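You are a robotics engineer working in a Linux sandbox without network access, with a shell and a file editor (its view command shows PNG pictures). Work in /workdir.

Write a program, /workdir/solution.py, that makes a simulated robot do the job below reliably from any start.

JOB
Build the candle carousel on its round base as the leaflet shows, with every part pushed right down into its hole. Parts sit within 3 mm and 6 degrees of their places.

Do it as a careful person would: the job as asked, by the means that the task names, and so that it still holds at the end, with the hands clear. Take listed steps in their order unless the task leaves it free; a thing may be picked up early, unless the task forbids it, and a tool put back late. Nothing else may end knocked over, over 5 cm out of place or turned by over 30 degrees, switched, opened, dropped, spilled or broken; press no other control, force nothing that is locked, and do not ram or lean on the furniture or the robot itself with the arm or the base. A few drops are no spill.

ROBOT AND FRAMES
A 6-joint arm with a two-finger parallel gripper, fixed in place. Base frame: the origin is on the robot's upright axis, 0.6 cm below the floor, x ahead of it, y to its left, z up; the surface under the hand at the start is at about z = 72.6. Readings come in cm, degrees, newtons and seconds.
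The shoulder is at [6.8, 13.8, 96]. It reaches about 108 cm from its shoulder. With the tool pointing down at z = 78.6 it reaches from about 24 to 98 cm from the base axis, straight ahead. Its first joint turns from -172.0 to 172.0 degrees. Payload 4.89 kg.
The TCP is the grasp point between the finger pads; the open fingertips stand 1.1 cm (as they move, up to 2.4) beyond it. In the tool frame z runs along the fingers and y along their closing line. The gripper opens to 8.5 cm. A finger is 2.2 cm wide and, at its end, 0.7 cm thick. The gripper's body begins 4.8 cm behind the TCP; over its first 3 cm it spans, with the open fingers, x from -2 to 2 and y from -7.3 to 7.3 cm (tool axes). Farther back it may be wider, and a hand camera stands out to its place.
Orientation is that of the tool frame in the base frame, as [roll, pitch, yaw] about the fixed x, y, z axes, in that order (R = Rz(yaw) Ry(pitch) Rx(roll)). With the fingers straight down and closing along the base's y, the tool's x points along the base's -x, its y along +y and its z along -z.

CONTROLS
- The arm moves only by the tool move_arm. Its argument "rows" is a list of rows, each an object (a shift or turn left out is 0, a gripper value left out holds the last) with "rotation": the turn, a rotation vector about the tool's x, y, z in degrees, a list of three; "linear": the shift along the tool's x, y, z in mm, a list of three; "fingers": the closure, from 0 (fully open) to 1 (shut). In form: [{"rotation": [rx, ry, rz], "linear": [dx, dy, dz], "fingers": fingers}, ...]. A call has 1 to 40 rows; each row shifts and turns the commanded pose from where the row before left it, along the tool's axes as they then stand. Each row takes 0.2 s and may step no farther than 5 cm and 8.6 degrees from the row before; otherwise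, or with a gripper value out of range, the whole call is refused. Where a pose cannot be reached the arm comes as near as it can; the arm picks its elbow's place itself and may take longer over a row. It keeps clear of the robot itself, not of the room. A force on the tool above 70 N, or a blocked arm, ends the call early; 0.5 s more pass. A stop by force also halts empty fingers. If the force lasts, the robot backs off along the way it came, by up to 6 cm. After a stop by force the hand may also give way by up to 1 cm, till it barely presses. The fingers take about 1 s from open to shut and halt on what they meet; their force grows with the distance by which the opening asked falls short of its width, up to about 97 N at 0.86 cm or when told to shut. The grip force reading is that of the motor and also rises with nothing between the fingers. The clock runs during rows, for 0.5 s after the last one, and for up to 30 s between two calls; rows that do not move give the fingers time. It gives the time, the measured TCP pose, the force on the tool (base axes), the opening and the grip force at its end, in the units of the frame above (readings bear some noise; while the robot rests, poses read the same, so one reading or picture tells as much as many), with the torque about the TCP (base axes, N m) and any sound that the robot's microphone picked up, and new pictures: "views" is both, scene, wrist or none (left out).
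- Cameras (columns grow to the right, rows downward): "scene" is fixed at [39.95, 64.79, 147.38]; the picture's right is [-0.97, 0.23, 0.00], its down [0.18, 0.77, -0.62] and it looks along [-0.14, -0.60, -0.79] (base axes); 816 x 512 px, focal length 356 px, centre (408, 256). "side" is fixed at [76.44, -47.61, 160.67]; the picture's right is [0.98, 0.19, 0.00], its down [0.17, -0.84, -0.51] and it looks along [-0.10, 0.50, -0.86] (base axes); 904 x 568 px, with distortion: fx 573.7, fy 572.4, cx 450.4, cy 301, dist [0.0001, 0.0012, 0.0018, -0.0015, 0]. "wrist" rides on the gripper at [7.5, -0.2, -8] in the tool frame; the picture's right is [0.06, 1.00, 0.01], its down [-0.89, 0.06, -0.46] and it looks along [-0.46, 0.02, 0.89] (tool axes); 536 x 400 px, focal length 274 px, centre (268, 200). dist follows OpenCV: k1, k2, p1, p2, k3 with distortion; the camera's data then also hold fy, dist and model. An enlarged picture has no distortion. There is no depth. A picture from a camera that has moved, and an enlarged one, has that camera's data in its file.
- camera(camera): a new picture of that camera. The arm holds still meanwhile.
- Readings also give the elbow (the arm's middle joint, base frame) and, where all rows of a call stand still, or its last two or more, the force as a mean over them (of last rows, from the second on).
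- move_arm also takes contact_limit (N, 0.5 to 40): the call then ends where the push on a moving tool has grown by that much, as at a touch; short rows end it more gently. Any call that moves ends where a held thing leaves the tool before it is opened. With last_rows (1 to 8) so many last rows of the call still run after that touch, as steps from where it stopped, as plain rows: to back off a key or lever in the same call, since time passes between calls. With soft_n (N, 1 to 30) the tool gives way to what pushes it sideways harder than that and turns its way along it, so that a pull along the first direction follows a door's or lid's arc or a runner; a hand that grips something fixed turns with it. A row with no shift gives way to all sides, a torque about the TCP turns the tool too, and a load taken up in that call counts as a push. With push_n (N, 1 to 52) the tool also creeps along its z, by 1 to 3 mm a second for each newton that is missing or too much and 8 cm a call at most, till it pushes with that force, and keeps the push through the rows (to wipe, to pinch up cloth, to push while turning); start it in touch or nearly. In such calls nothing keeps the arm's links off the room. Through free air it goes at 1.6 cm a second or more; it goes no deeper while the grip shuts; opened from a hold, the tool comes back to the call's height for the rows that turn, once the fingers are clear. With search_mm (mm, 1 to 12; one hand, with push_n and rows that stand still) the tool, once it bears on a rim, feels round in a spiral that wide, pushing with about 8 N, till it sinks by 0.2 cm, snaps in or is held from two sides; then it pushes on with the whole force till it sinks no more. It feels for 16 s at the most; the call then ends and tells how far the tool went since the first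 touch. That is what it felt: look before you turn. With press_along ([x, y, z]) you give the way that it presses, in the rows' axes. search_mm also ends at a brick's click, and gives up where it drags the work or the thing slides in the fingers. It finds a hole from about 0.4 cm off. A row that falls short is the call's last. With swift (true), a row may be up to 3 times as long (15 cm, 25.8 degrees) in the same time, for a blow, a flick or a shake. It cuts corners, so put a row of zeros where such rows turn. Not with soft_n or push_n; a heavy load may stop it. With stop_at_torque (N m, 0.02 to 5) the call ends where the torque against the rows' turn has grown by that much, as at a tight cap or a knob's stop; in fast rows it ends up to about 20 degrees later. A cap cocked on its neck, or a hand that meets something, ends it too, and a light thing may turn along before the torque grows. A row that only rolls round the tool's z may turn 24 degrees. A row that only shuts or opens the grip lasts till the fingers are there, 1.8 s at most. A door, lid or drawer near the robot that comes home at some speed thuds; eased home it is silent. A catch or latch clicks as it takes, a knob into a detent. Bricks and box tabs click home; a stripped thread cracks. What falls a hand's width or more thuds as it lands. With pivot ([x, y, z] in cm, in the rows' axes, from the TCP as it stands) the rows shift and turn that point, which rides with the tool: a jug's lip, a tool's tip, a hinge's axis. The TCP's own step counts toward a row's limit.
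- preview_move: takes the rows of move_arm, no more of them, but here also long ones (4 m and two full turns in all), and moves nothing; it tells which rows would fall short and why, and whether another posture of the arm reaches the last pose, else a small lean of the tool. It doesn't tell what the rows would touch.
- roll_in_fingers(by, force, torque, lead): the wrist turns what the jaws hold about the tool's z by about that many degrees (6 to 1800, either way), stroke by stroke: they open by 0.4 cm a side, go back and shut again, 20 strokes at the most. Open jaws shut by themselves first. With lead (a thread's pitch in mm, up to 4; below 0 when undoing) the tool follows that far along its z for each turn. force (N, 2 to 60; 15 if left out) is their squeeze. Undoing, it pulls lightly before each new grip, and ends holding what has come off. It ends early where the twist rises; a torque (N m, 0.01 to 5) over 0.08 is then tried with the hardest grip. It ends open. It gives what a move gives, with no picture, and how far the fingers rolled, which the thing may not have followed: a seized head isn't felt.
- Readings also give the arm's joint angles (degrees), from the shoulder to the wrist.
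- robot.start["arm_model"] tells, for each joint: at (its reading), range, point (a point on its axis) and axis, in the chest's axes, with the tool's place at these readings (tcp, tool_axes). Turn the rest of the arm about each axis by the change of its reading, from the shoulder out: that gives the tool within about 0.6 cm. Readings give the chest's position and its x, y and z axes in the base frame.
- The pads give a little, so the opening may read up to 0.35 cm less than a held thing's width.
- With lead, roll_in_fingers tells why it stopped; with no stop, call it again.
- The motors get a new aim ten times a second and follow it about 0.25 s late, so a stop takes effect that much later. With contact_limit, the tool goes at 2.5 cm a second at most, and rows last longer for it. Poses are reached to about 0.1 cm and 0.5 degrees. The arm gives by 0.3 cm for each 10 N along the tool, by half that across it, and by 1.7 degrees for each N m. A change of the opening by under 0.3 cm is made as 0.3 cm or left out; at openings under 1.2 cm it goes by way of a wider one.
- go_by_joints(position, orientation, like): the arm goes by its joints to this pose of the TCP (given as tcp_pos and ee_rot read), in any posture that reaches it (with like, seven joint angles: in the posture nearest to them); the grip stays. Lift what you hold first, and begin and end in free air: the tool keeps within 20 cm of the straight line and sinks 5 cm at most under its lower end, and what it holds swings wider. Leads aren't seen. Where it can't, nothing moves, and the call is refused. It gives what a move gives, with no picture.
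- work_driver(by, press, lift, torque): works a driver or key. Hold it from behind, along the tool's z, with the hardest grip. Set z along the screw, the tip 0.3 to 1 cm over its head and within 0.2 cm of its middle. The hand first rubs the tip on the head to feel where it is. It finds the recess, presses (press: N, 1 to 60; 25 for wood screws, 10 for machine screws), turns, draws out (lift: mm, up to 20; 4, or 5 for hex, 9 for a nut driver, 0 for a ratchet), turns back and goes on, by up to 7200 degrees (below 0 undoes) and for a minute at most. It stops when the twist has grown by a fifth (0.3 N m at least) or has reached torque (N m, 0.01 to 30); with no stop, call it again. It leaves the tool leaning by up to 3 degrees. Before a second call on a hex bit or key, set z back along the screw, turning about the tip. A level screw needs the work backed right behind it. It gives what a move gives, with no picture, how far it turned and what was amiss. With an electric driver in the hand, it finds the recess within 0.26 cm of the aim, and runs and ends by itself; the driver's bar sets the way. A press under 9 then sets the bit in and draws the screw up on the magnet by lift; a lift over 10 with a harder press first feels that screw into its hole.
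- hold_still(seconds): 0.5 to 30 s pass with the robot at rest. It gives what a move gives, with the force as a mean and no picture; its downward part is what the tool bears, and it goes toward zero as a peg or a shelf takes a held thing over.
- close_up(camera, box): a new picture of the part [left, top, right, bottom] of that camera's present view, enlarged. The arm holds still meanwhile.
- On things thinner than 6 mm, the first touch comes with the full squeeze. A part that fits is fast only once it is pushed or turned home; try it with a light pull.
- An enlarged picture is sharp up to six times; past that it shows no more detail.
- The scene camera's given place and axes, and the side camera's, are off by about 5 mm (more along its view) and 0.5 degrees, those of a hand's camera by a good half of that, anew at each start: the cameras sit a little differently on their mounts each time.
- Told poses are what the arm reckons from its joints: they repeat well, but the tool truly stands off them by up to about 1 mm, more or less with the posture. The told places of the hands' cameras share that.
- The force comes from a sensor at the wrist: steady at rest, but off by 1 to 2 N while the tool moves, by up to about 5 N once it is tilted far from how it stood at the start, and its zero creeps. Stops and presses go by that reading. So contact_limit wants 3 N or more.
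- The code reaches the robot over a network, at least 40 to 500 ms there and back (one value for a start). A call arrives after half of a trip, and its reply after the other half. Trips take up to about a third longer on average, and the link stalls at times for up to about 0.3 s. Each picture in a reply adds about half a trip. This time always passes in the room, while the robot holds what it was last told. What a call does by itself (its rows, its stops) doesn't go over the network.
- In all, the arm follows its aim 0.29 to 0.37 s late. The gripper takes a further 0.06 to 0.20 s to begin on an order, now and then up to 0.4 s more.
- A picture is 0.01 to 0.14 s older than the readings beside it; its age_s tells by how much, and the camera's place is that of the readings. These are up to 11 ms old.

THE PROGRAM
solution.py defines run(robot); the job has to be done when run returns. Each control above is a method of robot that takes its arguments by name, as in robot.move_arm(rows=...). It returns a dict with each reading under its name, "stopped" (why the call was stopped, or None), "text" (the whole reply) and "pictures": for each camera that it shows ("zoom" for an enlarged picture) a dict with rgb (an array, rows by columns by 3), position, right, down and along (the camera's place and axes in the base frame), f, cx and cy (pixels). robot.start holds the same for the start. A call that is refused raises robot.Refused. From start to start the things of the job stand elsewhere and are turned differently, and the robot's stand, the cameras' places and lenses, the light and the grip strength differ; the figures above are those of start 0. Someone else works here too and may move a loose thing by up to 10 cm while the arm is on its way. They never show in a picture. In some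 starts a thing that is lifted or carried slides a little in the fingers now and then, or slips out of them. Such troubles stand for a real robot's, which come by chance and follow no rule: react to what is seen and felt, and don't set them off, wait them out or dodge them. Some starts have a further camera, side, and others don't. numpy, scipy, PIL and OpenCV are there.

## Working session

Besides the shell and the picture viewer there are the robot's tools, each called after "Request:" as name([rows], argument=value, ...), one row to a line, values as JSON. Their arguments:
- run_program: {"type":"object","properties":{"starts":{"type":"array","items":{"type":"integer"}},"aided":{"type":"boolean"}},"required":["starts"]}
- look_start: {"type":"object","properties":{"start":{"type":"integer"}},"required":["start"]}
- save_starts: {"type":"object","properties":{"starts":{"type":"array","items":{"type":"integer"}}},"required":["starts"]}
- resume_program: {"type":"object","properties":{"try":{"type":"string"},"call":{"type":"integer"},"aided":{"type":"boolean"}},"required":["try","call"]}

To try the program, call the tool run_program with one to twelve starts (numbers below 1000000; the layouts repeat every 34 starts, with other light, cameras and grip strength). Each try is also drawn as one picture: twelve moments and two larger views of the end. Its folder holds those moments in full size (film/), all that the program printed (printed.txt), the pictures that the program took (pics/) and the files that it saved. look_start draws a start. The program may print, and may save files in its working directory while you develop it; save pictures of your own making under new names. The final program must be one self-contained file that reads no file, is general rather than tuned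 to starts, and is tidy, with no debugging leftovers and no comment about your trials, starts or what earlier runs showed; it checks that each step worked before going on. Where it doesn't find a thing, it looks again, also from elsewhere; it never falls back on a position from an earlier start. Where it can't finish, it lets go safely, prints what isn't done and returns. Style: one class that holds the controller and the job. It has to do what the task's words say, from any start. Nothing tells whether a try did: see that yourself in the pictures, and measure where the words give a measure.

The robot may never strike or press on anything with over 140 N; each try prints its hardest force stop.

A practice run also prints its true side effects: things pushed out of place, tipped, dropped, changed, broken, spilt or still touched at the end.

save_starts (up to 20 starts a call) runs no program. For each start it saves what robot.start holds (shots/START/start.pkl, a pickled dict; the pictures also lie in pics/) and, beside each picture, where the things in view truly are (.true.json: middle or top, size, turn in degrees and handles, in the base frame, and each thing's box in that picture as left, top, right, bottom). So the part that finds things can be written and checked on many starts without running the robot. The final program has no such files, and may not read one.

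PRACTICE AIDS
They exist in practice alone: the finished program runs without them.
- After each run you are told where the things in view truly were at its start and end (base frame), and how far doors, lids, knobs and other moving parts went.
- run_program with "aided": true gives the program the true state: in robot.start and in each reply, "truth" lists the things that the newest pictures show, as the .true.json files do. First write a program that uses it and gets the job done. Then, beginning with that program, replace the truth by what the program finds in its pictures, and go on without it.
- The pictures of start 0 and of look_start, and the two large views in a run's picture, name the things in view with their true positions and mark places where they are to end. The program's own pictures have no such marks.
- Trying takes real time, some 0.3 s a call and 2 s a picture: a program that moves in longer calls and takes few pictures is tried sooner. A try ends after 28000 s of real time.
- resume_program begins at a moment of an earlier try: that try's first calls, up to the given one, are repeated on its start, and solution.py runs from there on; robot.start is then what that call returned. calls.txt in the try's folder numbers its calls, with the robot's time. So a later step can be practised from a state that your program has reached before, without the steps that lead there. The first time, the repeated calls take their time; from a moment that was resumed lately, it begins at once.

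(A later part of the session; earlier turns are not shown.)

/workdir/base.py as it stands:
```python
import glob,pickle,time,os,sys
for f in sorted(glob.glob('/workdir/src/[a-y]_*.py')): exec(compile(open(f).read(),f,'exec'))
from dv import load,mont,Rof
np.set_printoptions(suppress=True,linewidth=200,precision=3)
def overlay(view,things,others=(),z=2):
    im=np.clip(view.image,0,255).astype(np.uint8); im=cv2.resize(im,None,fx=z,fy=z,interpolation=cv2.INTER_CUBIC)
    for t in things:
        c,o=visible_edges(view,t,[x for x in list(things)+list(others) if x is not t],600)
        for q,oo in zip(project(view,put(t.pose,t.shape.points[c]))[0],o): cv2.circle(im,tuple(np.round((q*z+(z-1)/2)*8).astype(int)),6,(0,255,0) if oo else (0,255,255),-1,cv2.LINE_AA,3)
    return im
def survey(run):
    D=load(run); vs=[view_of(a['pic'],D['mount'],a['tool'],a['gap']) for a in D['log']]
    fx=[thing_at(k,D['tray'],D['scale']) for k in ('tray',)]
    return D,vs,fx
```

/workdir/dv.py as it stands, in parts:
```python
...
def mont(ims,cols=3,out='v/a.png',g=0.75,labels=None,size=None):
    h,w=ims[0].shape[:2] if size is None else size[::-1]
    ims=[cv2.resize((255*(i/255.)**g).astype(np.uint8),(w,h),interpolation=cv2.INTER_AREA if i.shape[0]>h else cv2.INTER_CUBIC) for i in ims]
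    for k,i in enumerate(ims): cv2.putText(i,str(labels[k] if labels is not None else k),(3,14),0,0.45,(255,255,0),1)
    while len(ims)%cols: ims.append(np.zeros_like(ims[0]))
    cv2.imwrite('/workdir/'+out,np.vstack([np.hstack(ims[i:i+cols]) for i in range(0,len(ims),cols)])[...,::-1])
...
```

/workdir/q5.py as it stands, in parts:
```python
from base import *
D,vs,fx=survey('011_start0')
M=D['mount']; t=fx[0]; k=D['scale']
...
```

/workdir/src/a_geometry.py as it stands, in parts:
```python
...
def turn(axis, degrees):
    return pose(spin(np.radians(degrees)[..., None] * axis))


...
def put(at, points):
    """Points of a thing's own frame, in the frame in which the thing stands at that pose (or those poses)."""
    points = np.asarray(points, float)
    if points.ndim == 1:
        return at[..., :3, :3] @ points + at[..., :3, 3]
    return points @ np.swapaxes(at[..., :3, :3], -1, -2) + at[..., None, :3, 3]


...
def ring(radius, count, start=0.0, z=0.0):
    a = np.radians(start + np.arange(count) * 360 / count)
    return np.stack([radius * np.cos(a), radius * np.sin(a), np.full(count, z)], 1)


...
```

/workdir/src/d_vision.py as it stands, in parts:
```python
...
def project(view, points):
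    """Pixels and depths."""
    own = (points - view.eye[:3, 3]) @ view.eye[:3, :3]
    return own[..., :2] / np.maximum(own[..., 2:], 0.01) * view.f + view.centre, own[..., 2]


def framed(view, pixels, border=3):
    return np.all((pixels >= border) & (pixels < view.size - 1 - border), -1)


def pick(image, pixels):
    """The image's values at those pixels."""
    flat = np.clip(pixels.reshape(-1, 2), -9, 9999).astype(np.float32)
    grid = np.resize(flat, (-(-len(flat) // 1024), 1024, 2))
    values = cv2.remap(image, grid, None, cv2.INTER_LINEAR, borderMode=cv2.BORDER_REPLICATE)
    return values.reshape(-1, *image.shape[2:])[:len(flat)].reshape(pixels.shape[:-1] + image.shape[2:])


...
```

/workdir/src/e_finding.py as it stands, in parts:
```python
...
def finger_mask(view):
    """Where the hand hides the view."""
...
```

Request:
run_program(starts=[2,6,7,13,15,17,22,26,28,31], aided=true)

```text
start 2: the program ran to its end; ended at 82 s after 68 calls; force stops 0; side effects: none; picture: runs/012_start2/film.png
truly, at the start (base frame, cm): carousel turntable middle [78.9, 28.3, 83.2], turned -38.0 degrees; small turned tree middle [32.2, 23.0, 75.0], turned 150.0 degrees; small turned tree middle [45.7, 16.2, 75.9], turned 162.0 degrees; small turned tree middle [52.0, 14.7, 76.2], turned -38.0 degrees; turned pillar middle [82.6, 18.7, 81.1], turned 103.0 degrees; turned pillar middle [86.5, 23.7, 81.1], turned 47.0 degrees; turned pillar middle [87.0, 15.4, 81.1], turned -112.0 degrees; turned pillar middle [90.8, 20.3, 81.1], turned -131.0 degrees; carousel cross middle [72.4, 4.9, 73.3], turned 40.0 degrees; thin candle middle [36.5, 28.5, 76.8], turned 41.0 degrees; thin candle middle [39.9, 32.8, 76.8], turned 28.0 degrees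; thin candle middle [51.5, 43.7, 76.8], turned -98.0 degrees; thin candle middle [50.2, 50.0, 76.8], turned 86.0 degrees; vane hub middle [59.7, 9.4, 74.9], turned -100.0 degrees; wooden vane middle [26.9, 34.7, 75.1], turned 142.0 degrees; wooden vane middle [30.5, 39.2, 75.1], turned 142.0 degrees
truly, at the end (base frame, cm): carousel turntable middle [78.9, 28.3, 83.2], turned -38.0 degrees; small turned tree middle [32.2, 23.0, 75.0], turned 150.0 degrees; small turned tree middle [45.7, 16.2, 75.9], turned 162.0 degrees; small turned tree middle [52.0, 14.7, 76.2], turned -38.0 degrees; turned pillar middle [82.6, 18.7, 81.1], turned 103.0 degrees; turned pillar middle [86.5, 23.7, 81.1], turned 47.0 degrees; turned pillar middle [87.0, 15.4, 81.1], turned -112.0 degrees; turned pillar middle [90.8, 20.3, 81.1], turned -131.0 degrees; carousel cross middle [72.4, 4.9, 73.3], turned 40.0 degrees; thin candle middle [36.5, 28.5, 76.8], turned 41.0 degrees; thin candle middle [39.9, 32.8, 76.8], turned 28.0 degrees; thin candle middle [51.5, 43.7, 76.8], turned -98.0 degrees; thin candle middle [50.2, 50.0, 76.8], turned 86.0 degrees; vane hub middle [59.7, 9.4, 74.9], turned -100.0 degrees; wooden vane middle [26.9, 34.7, 75.1], turned 142.0 degrees; wooden vane middle [30.5, 39.2, 75.1], turned 142.0 degrees
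cal [58.76 30.68 72.87] 1.0007 [ 0.28 -0.27 -0.36] 3.761506182

start 6: the program ran to its end; ended at 84 s after 68 calls; force stops 0; side effects: none; picture: runs/012_start6/film.png
truly, at the start (base frame, cm): carousel turntable middle [88.9, 1.4, 83.3], turned -70.0 degrees; small turned tree middle [59.5, -7.1, 76.3], turned 170.0 degrees; small turned tree middle [41.6, 19.1, 75.5], turned -38.0 degrees; small turned tree middle [45.1, 13.6, 75.5], turned 130.0 degrees; turned pillar middle [89.0, -8.4, 81.3], turned 151.0 degrees; turned pillar middle [94.1, -5.2, 81.3], turned -73.0 degrees; turned pillar middle [91.5, -15.6, 81.3], turned -160.0 degrees; turned pillar middle [96.8, -9.7, 81.3], turned 17.0 degrees; carousel cross middle [74.4, -17.6, 73.9], turned -8.0 degrees; thin candle middle [51.0, 13.2, 77.2], turned 44.0 degrees; thin candle middle [55.6, 18.5, 77.2], turned 52.0 degrees; thin candle middle [70.0, 24.0, 77.2], turned -78.0 degrees; thin candle middle [73.0, 29.2, 77.2], turned 17.0 degrees; vane hub middle [53.1, -1.7, 75.0], turned 114.0 degrees; wooden vane middle [44.7, 24.5, 75.6], turned 121.0 degrees; wooden vane middle [49.4, 27.4, 75.6], turned 121.0 degrees
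truly, at the end (base frame, cm): carousel turntable middle [88.9, 1.4, 83.3], turned -70.0 degrees; small turned tree middle [59.5, -7.1, 76.3], turned 170.0 degrees; small turned tree middle [41.6, 19.1, 75.5], turned -38.0 degrees; small turned tree middle [45.1, 13.6, 75.5], turned 130.0 degrees; turned pillar middle [89.0, -8.4, 81.3], turned 151.0 degrees; turned pillar middle [94.1, -5.2, 81.3], turned -73.0 degrees; turned pillar middle [91.5, -15.6, 81.3], turned -160.0 degrees; turned pillar middle [96.8, -9.7, 81.3], turned 17.0 degrees; carousel cross middle [74.4, -17.6, 73.9], turned -8.0 degrees; thin candle middle [51.0, 13.2, 77.2], turned 44.0 degrees; thin candle middle [55.6, 18.5, 77.2], turned 52.0 degrees; thin candle middle [70.0, 24.0, 77.2], turned -78.0 degrees; thin candle middle [73.0, 29.2, 77.2], turned 17.0 degrees; vane hub middle [53.1, -1.7, 75.0], turned 114.0 degrees; wooden vane middle [44.7, 24.5, 75.6], turned 121.0 degrees; wooden vane middle [49.4, 27.4, 75.6], turned 121.0 degrees
cal [71.71 10.27 73.47] 0.9537 [ 0.21  0.05 -0.73] 4.076007753

start 7: the program ran to its end; ended at 75 s after 68 calls; force stops 0; side effects: none; picture: runs/012_start7/film.png
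truly, at the start (base frame, cm): carousel turntable middle [75.4, 29.8, 82.5], turned -40.0 degrees; small turned tree middle [22.5, 32.3, 74.7], turned 165.0 degrees; small turned tree middle [47.1, 11.7, 74.7], turned -150.0 degrees; small turned tree middle [68.4, 45.3, 74.7], turned -60.0 degrees; turned pillar middle [78.5, 20.5, 80.5], turned -40.0 degrees; turned pillar middle [82.4, 25.1, 80.5], turned 48.0 degrees; turned pillar middle [82.5, 17.1, 80.5], turned 25.0 degrees; turned pillar middle [86.4, 21.7, 80.5], turned 80.0 degrees; carousel cross middle [68.5, 7.6, 73.1], turned -177.0 degrees; thin candle middle [34.7, 31.6, 76.4], turned -108.0 degrees; thin candle middle [38.1, 35.6, 76.4], turned 10.0 degrees; thin candle middle [46.5, 49.2, 76.4], turned 89.0 degrees; thin candle middle [49.6, 53.2, 76.4], turned 79.0 degrees; vane hub middle [53.7, 13.0, 74.6], turned -115.0 degrees; wooden vane middle [18.0, 41.3, 74.0], turned -16.0 degrees; wooden vane middle [29.4, 42.1, 74.7], turned 140.0 degrees
truly, at the end (base frame, cm): carousel turntable middle [75.4, 29.8, 82.5], turned -40.0 degrees; small turned tree middle [22.5, 32.3, 74.7], turned 165.0 degrees; small turned tree middle [47.1, 11.7, 74.7], turned -150.0 degrees; small turned tree middle [68.4, 45.3, 74.7], turned -60.0 degrees; turned pillar middle [78.5, 20.5, 80.5], turned -40.0 degrees; turned pillar middle [82.4, 25.1, 80.5], turned 48.0 degrees; turned pillar middle [82.5, 17.1, 80.5], turned 25.0 degrees; turned pillar middle [86.4, 21.7, 80.5], turned 80.0 degrees; carousel cross middle [68.5, 7.6, 73.1], turned -177.0 degrees; thin candle middle [34.7, 31.6, 76.4], turned -108.0 degrees; thin candle middle [38.1, 35.6, 76.4], turned 10.0 degrees; thin candle middle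 [46.5, 49.2, 76.4], turned 89.0 degrees; thin candle middle [49.6, 53.2, 76.4], turned 79.0 degrees; vane hub middle [53.7, 13.0, 74.6], turned -115.0 degrees; wooden vane middle [18.0, 41.3, 74.0], turned -16.0 degrees; wooden vane middle [29.4, 42.1, 74.7], turned 140.0 degrees
cal [56.18 32.86 72.52] 0.9603 [-0.01 -0.2  -0.3 ] 4.230320779

start 13: the program ran to its end; ended at 76 s after 68 calls; force stops 0; side effects: none; picture: runs/012_start13/film.png
truly, at the start (base frame, cm): carousel turntable middle [77.2, 44.0, 83.0], turned -37.0 degrees; small turned tree middle [36.0, 35.1, 75.3], turned -52.0 degrees; small turned tree middle [43.2, 31.4, 75.3], turned 121.0 degrees; small turned tree middle [42.6, 50.9, 76.2], turned -163.0 degrees; turned pillar middle [80.8, 35.1, 81.1], turned 13.0 degrees; turned pillar middle [84.3, 39.8, 81.1], turned 4.0 degrees; turned pillar middle [83.6, 29.5, 80.8], turned 139.0 degrees; turned pillar middle [88.5, 36.7, 81.1], turned -153.0 degrees; carousel cross middle [70.1, 22.0, 73.8], turned 169.0 degrees; thin candle middle [39.0, 42.0, 77.1], turned -137.0 degrees; thin candle middle [39.4, 49.4, 77.1], turned 67.0 degrees; thin candle middle [49.4, 59.4, 77.1], turned -90.0 degrees; thin candle middle [52.4, 63.5, 77.1], turned -150.0 degrees; vane hub middle [58.0, 29.0, 75.3], turned -150.0 degrees; wooden vane middle [17.7, 50.9, 73.1], turned 104.0 degrees; wooden vane middle [31.5, 53.2, 75.4], turned 143.0 degrees
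truly, at the end (base frame, cm): carousel turntable middle [77.2, 44.0, 83.0], turned -37.0 degrees; small turned tree middle [36.0, 35.1, 75.3], turned -52.0 degrees; small turned tree middle [43.2, 31.4, 75.3], turned 121.0 degrees; small turned tree middle [42.6, 50.9, 76.2], turned -163.0 degrees; turned pillar middle [80.8, 35.1, 81.1], turned 13.0 degrees; turned pillar middle [84.3, 39.8, 81.1], turned 4.0 degrees; turned pillar middle [83.6, 29.5, 80.8], turned 139.0 degrees; turned pillar middle [88.5, 36.7, 81.1], turned -153.0 degrees; carousel cross middle [70.1, 22.0, 73.8], turned 169.0 degrees; thin candle middle [39.0, 42.0, 77.1], turned -137.0 degrees; thin candle middle [39.4, 49.4, 77.1], turned 67.0 degrees; thin candle middle [49.4, 59.4, 77.1], turned -90.0 degrees; thin candle middle [52.4, 63.5, 77.1], turned -150.0 degrees; vane hub middle [58.0, 29.0, 75.3], turned -150.0 degrees; wooden vane middle [17.7, 50.9, 73.1], turned 104.0 degrees; wooden vane middle [31.5, 53.2, 75.4], turned 143.0 degrees
cal [58.2  45.83 73.24] 0.9399 [-0.05  0.05 -0.34] 4.352686951

start 15: the program ran to its end; ended at 76 s after 68 calls; force stops 0; side effects: none; picture: runs/012_start15/film.png
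truly, at the start (base frame, cm): carousel turntable middle [81.8, 23.3, 83.1], turned 92.0 degrees; small turned tree middle [37.8, 24.7, 76.2], turned -44.0 degrees; small turned tree middle [54.3, 17.0, 76.2], turned 168.0 degrees; small turned tree middle [46.5, 16.2, 76.2], turned -150.0 degrees; turned pillar middle [84.4, 14.0, 81.2], turned 105.0 degrees; turned pillar middle [88.4, 18.3, 81.2], turned 64.0 degrees; turned pillar middle [88.1, 10.5, 81.2], turned -115.0 degrees; turned pillar middle [92.2, 14.8, 81.2], turned -4.0 degrees; carousel cross middle [71.9, 1.8, 73.8], turned 20.0 degrees; thin candle middle [42.0, 27.3, 77.1], turned -154.0 degrees; thin candle middle [45.6, 31.1, 77.1], turned 18.0 degrees; thin candle middle [54.8, 44.4, 77.1], turned 76.0 degrees; thin candle middle [59.5, 45.7, 77.1], turned 50.0 degrees; vane hub middle [53.2, 10.1, 75.3], turned 41.0 degrees; wooden vane middle [24.3, 39.9, 74.1], turned 135.0 degrees; wooden vane middle [37.4, 37.9, 75.5], turned 137.0 degrees
truly, at the end (base frame, cm): carousel turntable middle [81.8, 23.3, 83.1], turned 92.0 degrees; small turned tree middle [37.8, 24.7, 76.2], turned -44.0 degrees; small turned tree middle [54.3, 17.0, 76.2], turned 168.0 degrees; small turned tree middle [46.5, 16.2, 76.2], turned -150.0 degrees; turned pillar middle [84.4, 14.0, 81.2], turned 105.0 degrees; turned pillar middle [88.4, 18.3, 81.2], turned 64.0 degrees; turned pillar middle [88.1, 10.5, 81.2], turned -115.0 degrees; turned pillar middle [92.2, 14.8, 81.2], turned -4.0 degrees; carousel cross middle [71.9, 1.8, 73.8], turned 20.0 degrees; thin candle middle [42.0, 27.3, 77.1], turned -154.0 degrees; thin candle middle [45.6, 31.1, 77.1], turned 18.0 degrees; thin candle middle [54.8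, 44.4, 77.1], turned 76.0 degrees; thin candle middle [59.5, 45.7, 77.1], turned 50.0 degrees; vane hub middle [53.2, 10.1, 75.3], turned 41.0 degrees; wooden vane middle [24.3, 39.9, 74.1], turned 135.0 degrees; wooden vane middle [37.4, 37.9, 75.5], turned 137.0 degrees
cal [63.16 27.33 73.36] 0.9423 [-0.06  0.05  0.18] 4.258575839

start 17: the program ran to its end; ended at 72 s after 68 calls; force stops 0; side effects: none; picture: runs/012_start17/film.png
truly, at the start (base frame, cm): carousel turntable middle [97.3, 18.0, 75.1], turned -27.0 degrees; small turned tree middle [33.5, 24.9, 75.4], turned -14.0 degrees; small turned tree middle [46.1, 18.2, 76.3], turned 62.0 degrees; small turned tree middle [57.5, 10.5, 75.1], turned 144.0 degrees; turned pillar middle [82.9, 2.7, 81.2], turned 54.0 degrees; turned pillar middle [87.7, 6.2, 81.2], turned -38.0 degrees; turned pillar middle [85.9, -1.5, 81.2], turned -57.0 degrees; turned pillar middle [91.6, -0.1, 81.2], turned 152.0 degrees; carousel cross middle [69.3, -6.2, 73.9], turned 94.0 degrees; thin candle middle [43.0, 25.6, 77.2], turned 34.0 degrees; thin candle middle [50.0, 25.0, 77.2], turned -61.0 degrees; thin candle middle [59.9, 35.3, 77.2], turned 95.0 degrees; thin candle middle [65.2, 36.5, 77.2], turned 131.0 degrees; vane hub middle [59.2, 0.1, 75.4], turned -26.0 degrees; wooden vane middle [36.6, 31.4, 75.5], turned 126.0 degrees; wooden vane middle [41.0, 34.6, 75.5], turned 126.0 degrees
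truly, at the end (base frame, cm): carousel turntable middle [97.3, 18.0, 75.1], turned -27.0 degrees; small turned tree middle [33.5, 24.9, 75.4], turned -14.0 degrees; small turned tree middle [46.1, 18.2, 76.3], turned 62.0 degrees; small turned tree middle [57.5, 10.5, 75.1], turned 144.0 degrees; turned pillar middle [82.9, 2.7, 81.2], turned 54.0 degrees; turned pillar middle [87.7, 6.2, 81.2], turned -38.0 degrees; turned pillar middle [85.9, -1.5, 81.2], turned -57.0 degrees; turned pillar middle [91.6, -0.1, 81.2], turned 152.0 degrees; carousel cross middle [69.3, -6.2, 73.9], turned 94.0 degrees; thin candle middle [43.0, 25.6, 77.2], turned 34.0 degrees; thin candle middle [50.0, 25.0, 77.2], turned -61.0 degrees; thin candle middle [59.9, 35.3, 77.2], turned 95.0 degrees; thin candle middle [65.2, 36.5, 77.2], turned 131.0 degrees; vane hub middle [59.2, 0.1, 75.4], turned -26.0 degrees; wooden vane middle [36.6, 31.4, 75.5], turned 126.0 degrees; wooden vane middle [41.0, 34.6, 75.5], turned 126.0 degrees
cal [64.41 19.66 73.4 ] 0.9416 [-0.18  0.07 -0.04] 4.149423712

start 22: the program ran to its end; ended at 76 s after 68 calls; force stops 0; side effects: none; picture: runs/012_start22/film.png
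truly, at the start (base frame, cm): carousel turntable middle [84.1, 27.8, 82.8], turned -159.0 degrees; small turned tree middle [34.0, 29.3, 75.0], turned -162.0 degrees; small turned tree middle [53.0, 12.5, 75.0], turned 49.0 degrees; small turned tree middle [46.4, 21.4, 75.8], turned -50.0 degrees; turned pillar middle [87.0, 18.4, 80.9], turned 0.0 degrees; turned pillar middle [91.0, 22.9, 80.9], turned -6.0 degrees; turned pillar middle [92.6, 13.2, 80.9], turned -54.0 degrees; turned pillar middle [94.9, 19.4, 80.9], turned 31.0 degrees; carousel cross middle [77.5, 7.3, 73.4], turned -153.0 degrees; thin candle middle [43.4, 30.8, 76.7], turned 118.0 degrees; thin candle middle [46.9, 34.7, 76.7], turned -50.0 degrees; thin candle middle [59.0, 44.5, 76.7], turned 53.0 degrees; thin candle middle [62.0, 48.4, 76.7], turned 138.0 degrees; vane hub middle [64.1, 11.5, 74.9], turned 32.0 degrees; wooden vane middle [34.6, 37.3, 75.1], turned 138.0 degrees; wooden vane middle [30.8, 47.5, 73.3], turned -134.0 degrees
truly, at the end (base frame, cm): carousel turntable middle [84.1, 27.8, 82.8], turned -159.0 degrees; small turned tree middle [34.0, 29.3, 75.0], turned -162.0 degrees; small turned tree middle [53.0, 12.5, 75.0], turned 49.0 degrees; small turned tree middle [46.4, 21.4, 75.8], turned -50.0 degrees; turned pillar middle [87.0, 18.4, 80.9], turned 0.0 degrees; turned pillar middle [91.0, 22.9, 80.9], turned -6.0 degrees; turned pillar middle [92.6, 13.2, 80.9], turned -54.0 degrees; turned pillar middle [94.9, 19.4, 80.9], turned 31.0 degrees; carousel cross middle [77.5, 7.3, 73.4], turned -153.0 degrees; thin candle middle [43.4, 30.8, 76.7], turned 118.0 degrees; thin candle middle [46.9, 34.7, 76.7], turned -50.0 degrees; thin candle middle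 [59.0, 44.5, 76.7], turned 53.0 degrees; thin candle middle [62.0, 48.4, 76.7], turned 138.0 degrees; vane hub middle [64.1, 11.5, 74.9], turned 32.0 degrees; wooden vane middle [34.6, 37.3, 75.1], turned 138.0 degrees; wooden vane middle [30.8, 47.5, 73.3], turned -134.0 degrees
cal [64.9  31.47 72.87] 0.962 [-0.04 -0.2   0.42] 3.8562280290000004

start 26: the program ran to its end; ended at 79 s after 68 calls; force stops 0; side effects: none; picture: runs/012_start26/film.png
truly, at the start (base frame, cm): carousel turntable middle [87.5, 8.1, 83.0], turned 79.0 degrees; small turned tree middle [48.3, 15.4, 75.9], turned 168.0 degrees; small turned tree middle [52.6, 28.3, 75.9], turned 16.0 degrees; small turned tree middle [52.2, 3.1, 75.1], turned -148.0 degrees; turned pillar middle [87.7, -1.9, 81.0], turned 56.0 degrees; turned pillar middle [92.9, 1.4, 81.0], turned 25.0 degrees; turned pillar middle [90.6, -6.4, 81.0], turned -15.0 degrees; turned pillar middle [95.7, -3.1, 81.0], turned 177.0 degrees; carousel cross middle [73.9, -10.6, 73.5], turned -35.0 degrees; thin candle middle [47.7, 24.1, 76.9], turned -125.0 degrees; thin candle middle [53.4, 24.9, 76.9], turned -44.0 degrees; thin candle middle [65.2, 34.9, 76.9], turned -135.0 degrees; thin candle middle [70.9, 36.0, 76.9], turned -85.0 degrees; vane hub middle [61.4, -0.2, 75.0], turned -140.0 degrees; wooden vane middle [38.7, 27.6, 73.2], turned -54.0 degrees; wooden vane middle [46.9, 33.8, 75.2], turned 122.0 degrees
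truly, at the end (base frame, cm): carousel turntable middle [87.5, 8.1, 83.0], turned 79.0 degrees; small turned tree middle [48.3, 15.4, 75.9], turned 168.0 degrees; small turned tree middle [52.6, 28.3, 75.9], turned 16.0 degrees; small turned tree middle [52.2, 3.1, 75.1], turned -148.0 degrees; turned pillar middle [87.7, -1.9, 81.0], turned 56.0 degrees; turned pillar middle [92.9, 1.4, 81.0], turned 25.0 degrees; turned pillar middle [90.6, -6.4, 81.0], turned -15.0 degrees; turned pillar middle [95.7, -3.1, 81.0], turned 177.0 degrees; carousel cross middle [73.9, -10.6, 73.5], turned -35.0 degrees; thin candle middle [47.7, 24.1, 76.9], turned -125.0 degrees; thin candle middle [53.4, 24.9, 76.9], turned -44.0 degrees; thin candle middle [65.2, 34.9, 76.9], turned -135.0 degrees; thin candle middle [70.9, 36.0, 76.9], turned -85.0 degrees; vane hub middle [61.4, -0.2, 75.0], turned -140.0 degrees; wooden vane middle [38.7, 27.6, 73.2], turned -54.0 degrees; wooden vane middle [46.9, 33.8, 75.2], turned 122.0 degrees
cal [69.91 16.78 72.95] 0.9696 [-0.06  0.01 -0.02] 3.8357882880000003

start 28: the program ran to its end; ended at 69 s after 68 calls; force stops 0; side effects: none; picture: runs/012_start28/film.png
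truly, at the start (base frame, cm): carousel turntable middle [69.8, 16.8, 83.3], turned 135.0 degrees; small turned tree middle [33.7, 21.9, 76.6], turned 127.0 degrees; small turned tree middle [27.2, 23.3, 75.7], turned -54.0 degrees; small turned tree middle [42.7, 36.2, 76.6], turned 54.0 degrees; turned pillar middle [75.9, 10.3, 81.8], turned 27.0 degrees; turned pillar middle [80.5, 14.5, 81.8], turned -91.0 degrees; turned pillar middle [79.6, 6.2, 81.8], turned 120.0 degrees; turned pillar middle [84.2, 10.5, 81.8], turned -162.0 degrees; carousel cross middle [64.2, 1.2, 74.1], turned 116.0 degrees; thin candle middle [32.3, 27.5, 77.5], turned -75.0 degrees; thin candle middle [36.3, 31.2, 77.5], turned -160.0 degrees; thin candle middle [48.1, 41.9, 77.5], turned -30.0 degrees; thin candle middle [52.1, 45.6, 77.5], turned 113.0 degrees; vane hub middle [42.9, 8.3, 75.7], turned -67.0 degrees; wooden vane middle [24.0, 35.2, 75.8], turned 132.0 degrees; wooden vane middle [28.2, 39.1, 75.8], turned 132.0 degrees
truly, at the end (base frame, cm): carousel turntable middle [69.8, 16.8, 83.3], turned 135.0 degrees; small turned tree middle [33.7, 21.9, 76.6], turned 127.0 degrees; small turned tree middle [27.2, 23.3, 75.7], turned -54.0 degrees; small turned tree middle [42.7, 36.2, 76.6], turned 54.0 degrees; turned pillar middle [75.9, 10.3, 81.8], turned 27.0 degrees; turned pillar middle [80.5, 14.5, 81.8], turned -91.0 degrees; turned pillar middle [79.6, 6.2, 81.8], turned 120.0 degrees; turned pillar middle [84.2, 10.5, 81.8], turned -162.0 degrees; carousel cross middle [64.2, 1.2, 74.1], turned 116.0 degrees; thin candle middle [32.3, 27.5, 77.5], turned -75.0 degrees; thin candle middle [36.3, 31.2, 77.5], turned -160.0 degrees; thin candle middle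 [48.1, 41.9, 77.5], turned -30.0 degrees; thin candle middle [52.1, 45.6, 77.5], turned 113.0 degrees; vane hub middle [42.9, 8.3, 75.7], turned -67.0 degrees; wooden vane middle [24.0, 35.2, 75.8], turned 132.0 degrees; wooden vane middle [28.2, 39.1, 75.8], turned 132.0 degrees
cal [54.48 25.96 73.52] 0.9955 [ 0.01  0.11 -0.47] 3.7876565269999998

start 31: the program ran to its end; ended at 93 s after 68 calls; force stops 0; side effects: none; picture: runs/012_start31/film.png
truly, at the start (base frame, cm): carousel turntable middle [79.9, 36.3, 82.6], turned 141.0 degrees; small turned tree middle [43.7, 30.0, 75.6], turned -38.0 degrees; small turned tree middle [45.2, 20.9, 72.7], turned -31.0 degrees; small turned tree middle [39.4, 26.6, 74.4], turned -86.0 degrees; turned pillar middle [83.6, 26.8, 80.5], turned 162.0 degrees; turned pillar middle [87.4, 31.7, 80.5], turned -89.0 degrees; turned pillar middle [87.9, 23.4, 80.5], turned 150.0 degrees; turned pillar middle [91.7, 28.4, 80.5], turned -157.0 degrees; carousel cross middle [73.7, 15.6, 72.8], turned -87.0 degrees; thin candle middle [37.6, 36.4, 76.2], turned -107.0 degrees; thin candle middle [41.0, 40.7, 76.2], turned 89.0 degrees; thin candle middle [48.6, 51.7, 76.2], turned 118.0 degrees; thin candle middle [54.1, 57.6, 76.2], turned 143.0 degrees; vane hub middle [60.1, 17.4, 74.4], turned -85.0 degrees; wooden vane middle [27.7, 38.7, 72.5], turned -121.0 degrees; wooden vane middle [23.3, 47.7, 73.7], turned 146.0 degrees
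truly, at the end (base frame, cm): carousel turntable middle [79.9, 36.3, 82.6], turned 141.0 degrees; small turned tree middle [43.7, 30.0, 75.6], turned -38.0 degrees; small turned tree middle [45.2, 20.9, 72.7], turned -31.0 degrees; small turned tree middle [39.4, 26.6, 74.4], turned -86.0 degrees; turned pillar middle [83.6, 26.8, 80.5], turned 162.0 degrees; turned pillar middle [87.4, 31.7, 80.5], turned -89.0 degrees; turned pillar middle [87.9, 23.4, 80.5], turned 150.0 degrees; turned pillar middle [91.7, 28.4, 80.5], turned -157.0 degrees; carousel cross middle [73.7, 15.6, 72.8], turned -87.0 degrees; thin candle middle [37.6, 36.4, 76.2], turned -107.0 degrees; thin candle middle [41.0, 40.7, 76.2], turned 89.0 degrees; thin candle middle [48.6, 51.7, 76.2], turned 118.0 degrees; thin candle middle [54.1, 57.6, 76.2], turned 143.0 degrees; vane hub middle [60.1, 17.4, 74.4], turned -85.0 degrees; wooden vane middle [27.7, 38.7, 72.5], turned -121.0 degrees; wooden vane middle [23.3, 47.7, 73.7], turned 146.0 degrees
cal [59.87 38.78 72.23] 0.9981 [ 0.31  0.04 -0.32] 3.7983673390000003
```

```bash
cd /workdir && cat >> base.py <<'E'
KIND={'carousel turntable':'turntable','small turned tree':'tree','turned pillar':'pillar','carousel cross':'cross','thin candle':'candle','vane hub':'hub','wooden vane':'vane'}
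def truths(D):
    T={}
    for a in D['log']:
        tr=a.get('truth') or []
        for t in (tr['things'] if isinstance(tr,dict) else tr):
            if t['name'] in KIND: T[(t['name'],tuple(np.round(t['centre'])))]=t
    return list(T.values())
E
cat > q6.py <<'E'
from base import *
runs=['011_start0']+sorted(os.path.basename(r) for r in glob.glob('runs/012_*'))
ims=[];plots=[]
col=dict(blue=(0,100,255),rack=(255,255,0),base=(140,70,0),rail=(255,0,0),table=(128,128,128),tree=(0,255,0),candle=(255,100,0),cross=(255,0,255),hub=(200,120,120),pillar=(200,200,120),turntable=(255,255,255),vane=(255,200,160),brass=(0,255,255))
for run in runs:
    D,vs,fx=survey(run); k=D['scale']; T=D['tray']
    pts=dict(blue=[(0,-20,0),(-2,-28,0),(13,-9,0),(-12,11,0),(12,10,0)],rack=[(-2,22.7,2.2),(4,22.7,2.2),(-16.7,4,1),(8.7,16,1.4),(-13,22.7,2.2)],base=list(ring(5,4,0,1.6)),rail=[(0,35.3,1.6),(-5,-35.3,1.6)],table=[(19,0,-.8),(0,40,-.8),(-23,-20,-.8)],brass=[(1,0,2.25)])
    pts={n:list(put(T,np.array(p)*k)) for n,p in pts.items()}
    tr=truths(D); print(run,len(tr),[ (t['tilt']) for t in tr if KIND[t['name']]=='vane'])
    for t in tr:
        kd=KIND[t['name']]; c=np.array(t['centre']); h=turn(Z,t['yaw'])[:3,0]
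        c=c+dict(tree=-.5*Z,turntable=-7.9*Z+4.2*h,cross=.5*Z+3*h,vane=2.5*h,hub=-1.2*Z).get(kd,0)
        pts.setdefault(kd,[]).append(c)
    P=np.zeros((300,450,3),np.uint8)
    for n,p in pts.items():
        for v in vs:
            u,d=project(v,np.array(p)); ok=framed(v,u)&(pick(finger_mask(v),u)==0)
            if not ok.any(): continue
            for c in np.log(pick(v.image,u[ok])+4):
                cv2.circle(P,(int(100+110*(c[0]-c[1])),int(60-200*(c[2]-c[1]))),1,col[n],-1)
                cv2.circle(P,(int(260+70*(c.mean()-3)),int(60-200*(c[2]-c[0])*.7)),1,col[n],-1)
    plots.append(P); ims.append(vs[12 if run!='011_start0' else 18].image.astype(np.uint8))
mont(plots,4,g=1,labels=runs); mont(ims,4,g=1,labels=runs,out='v/b.png',size=(400,300))
E
python3 q6.py
```

```text
011_start0 16 [14, 38]
012_start13 16 [31, 4]
012_start15 16 [36, 4]
012_start17 16 [4, 4]
012_start2 16 [4, 4]
012_start22 16 [4, 6]
012_start26 16 [30, 4]
012_start28 16 [4, 4]
012_start31 16 [32, 30]
012_start6 16 [4, 4]
012_start7 16 [37, 4]
```

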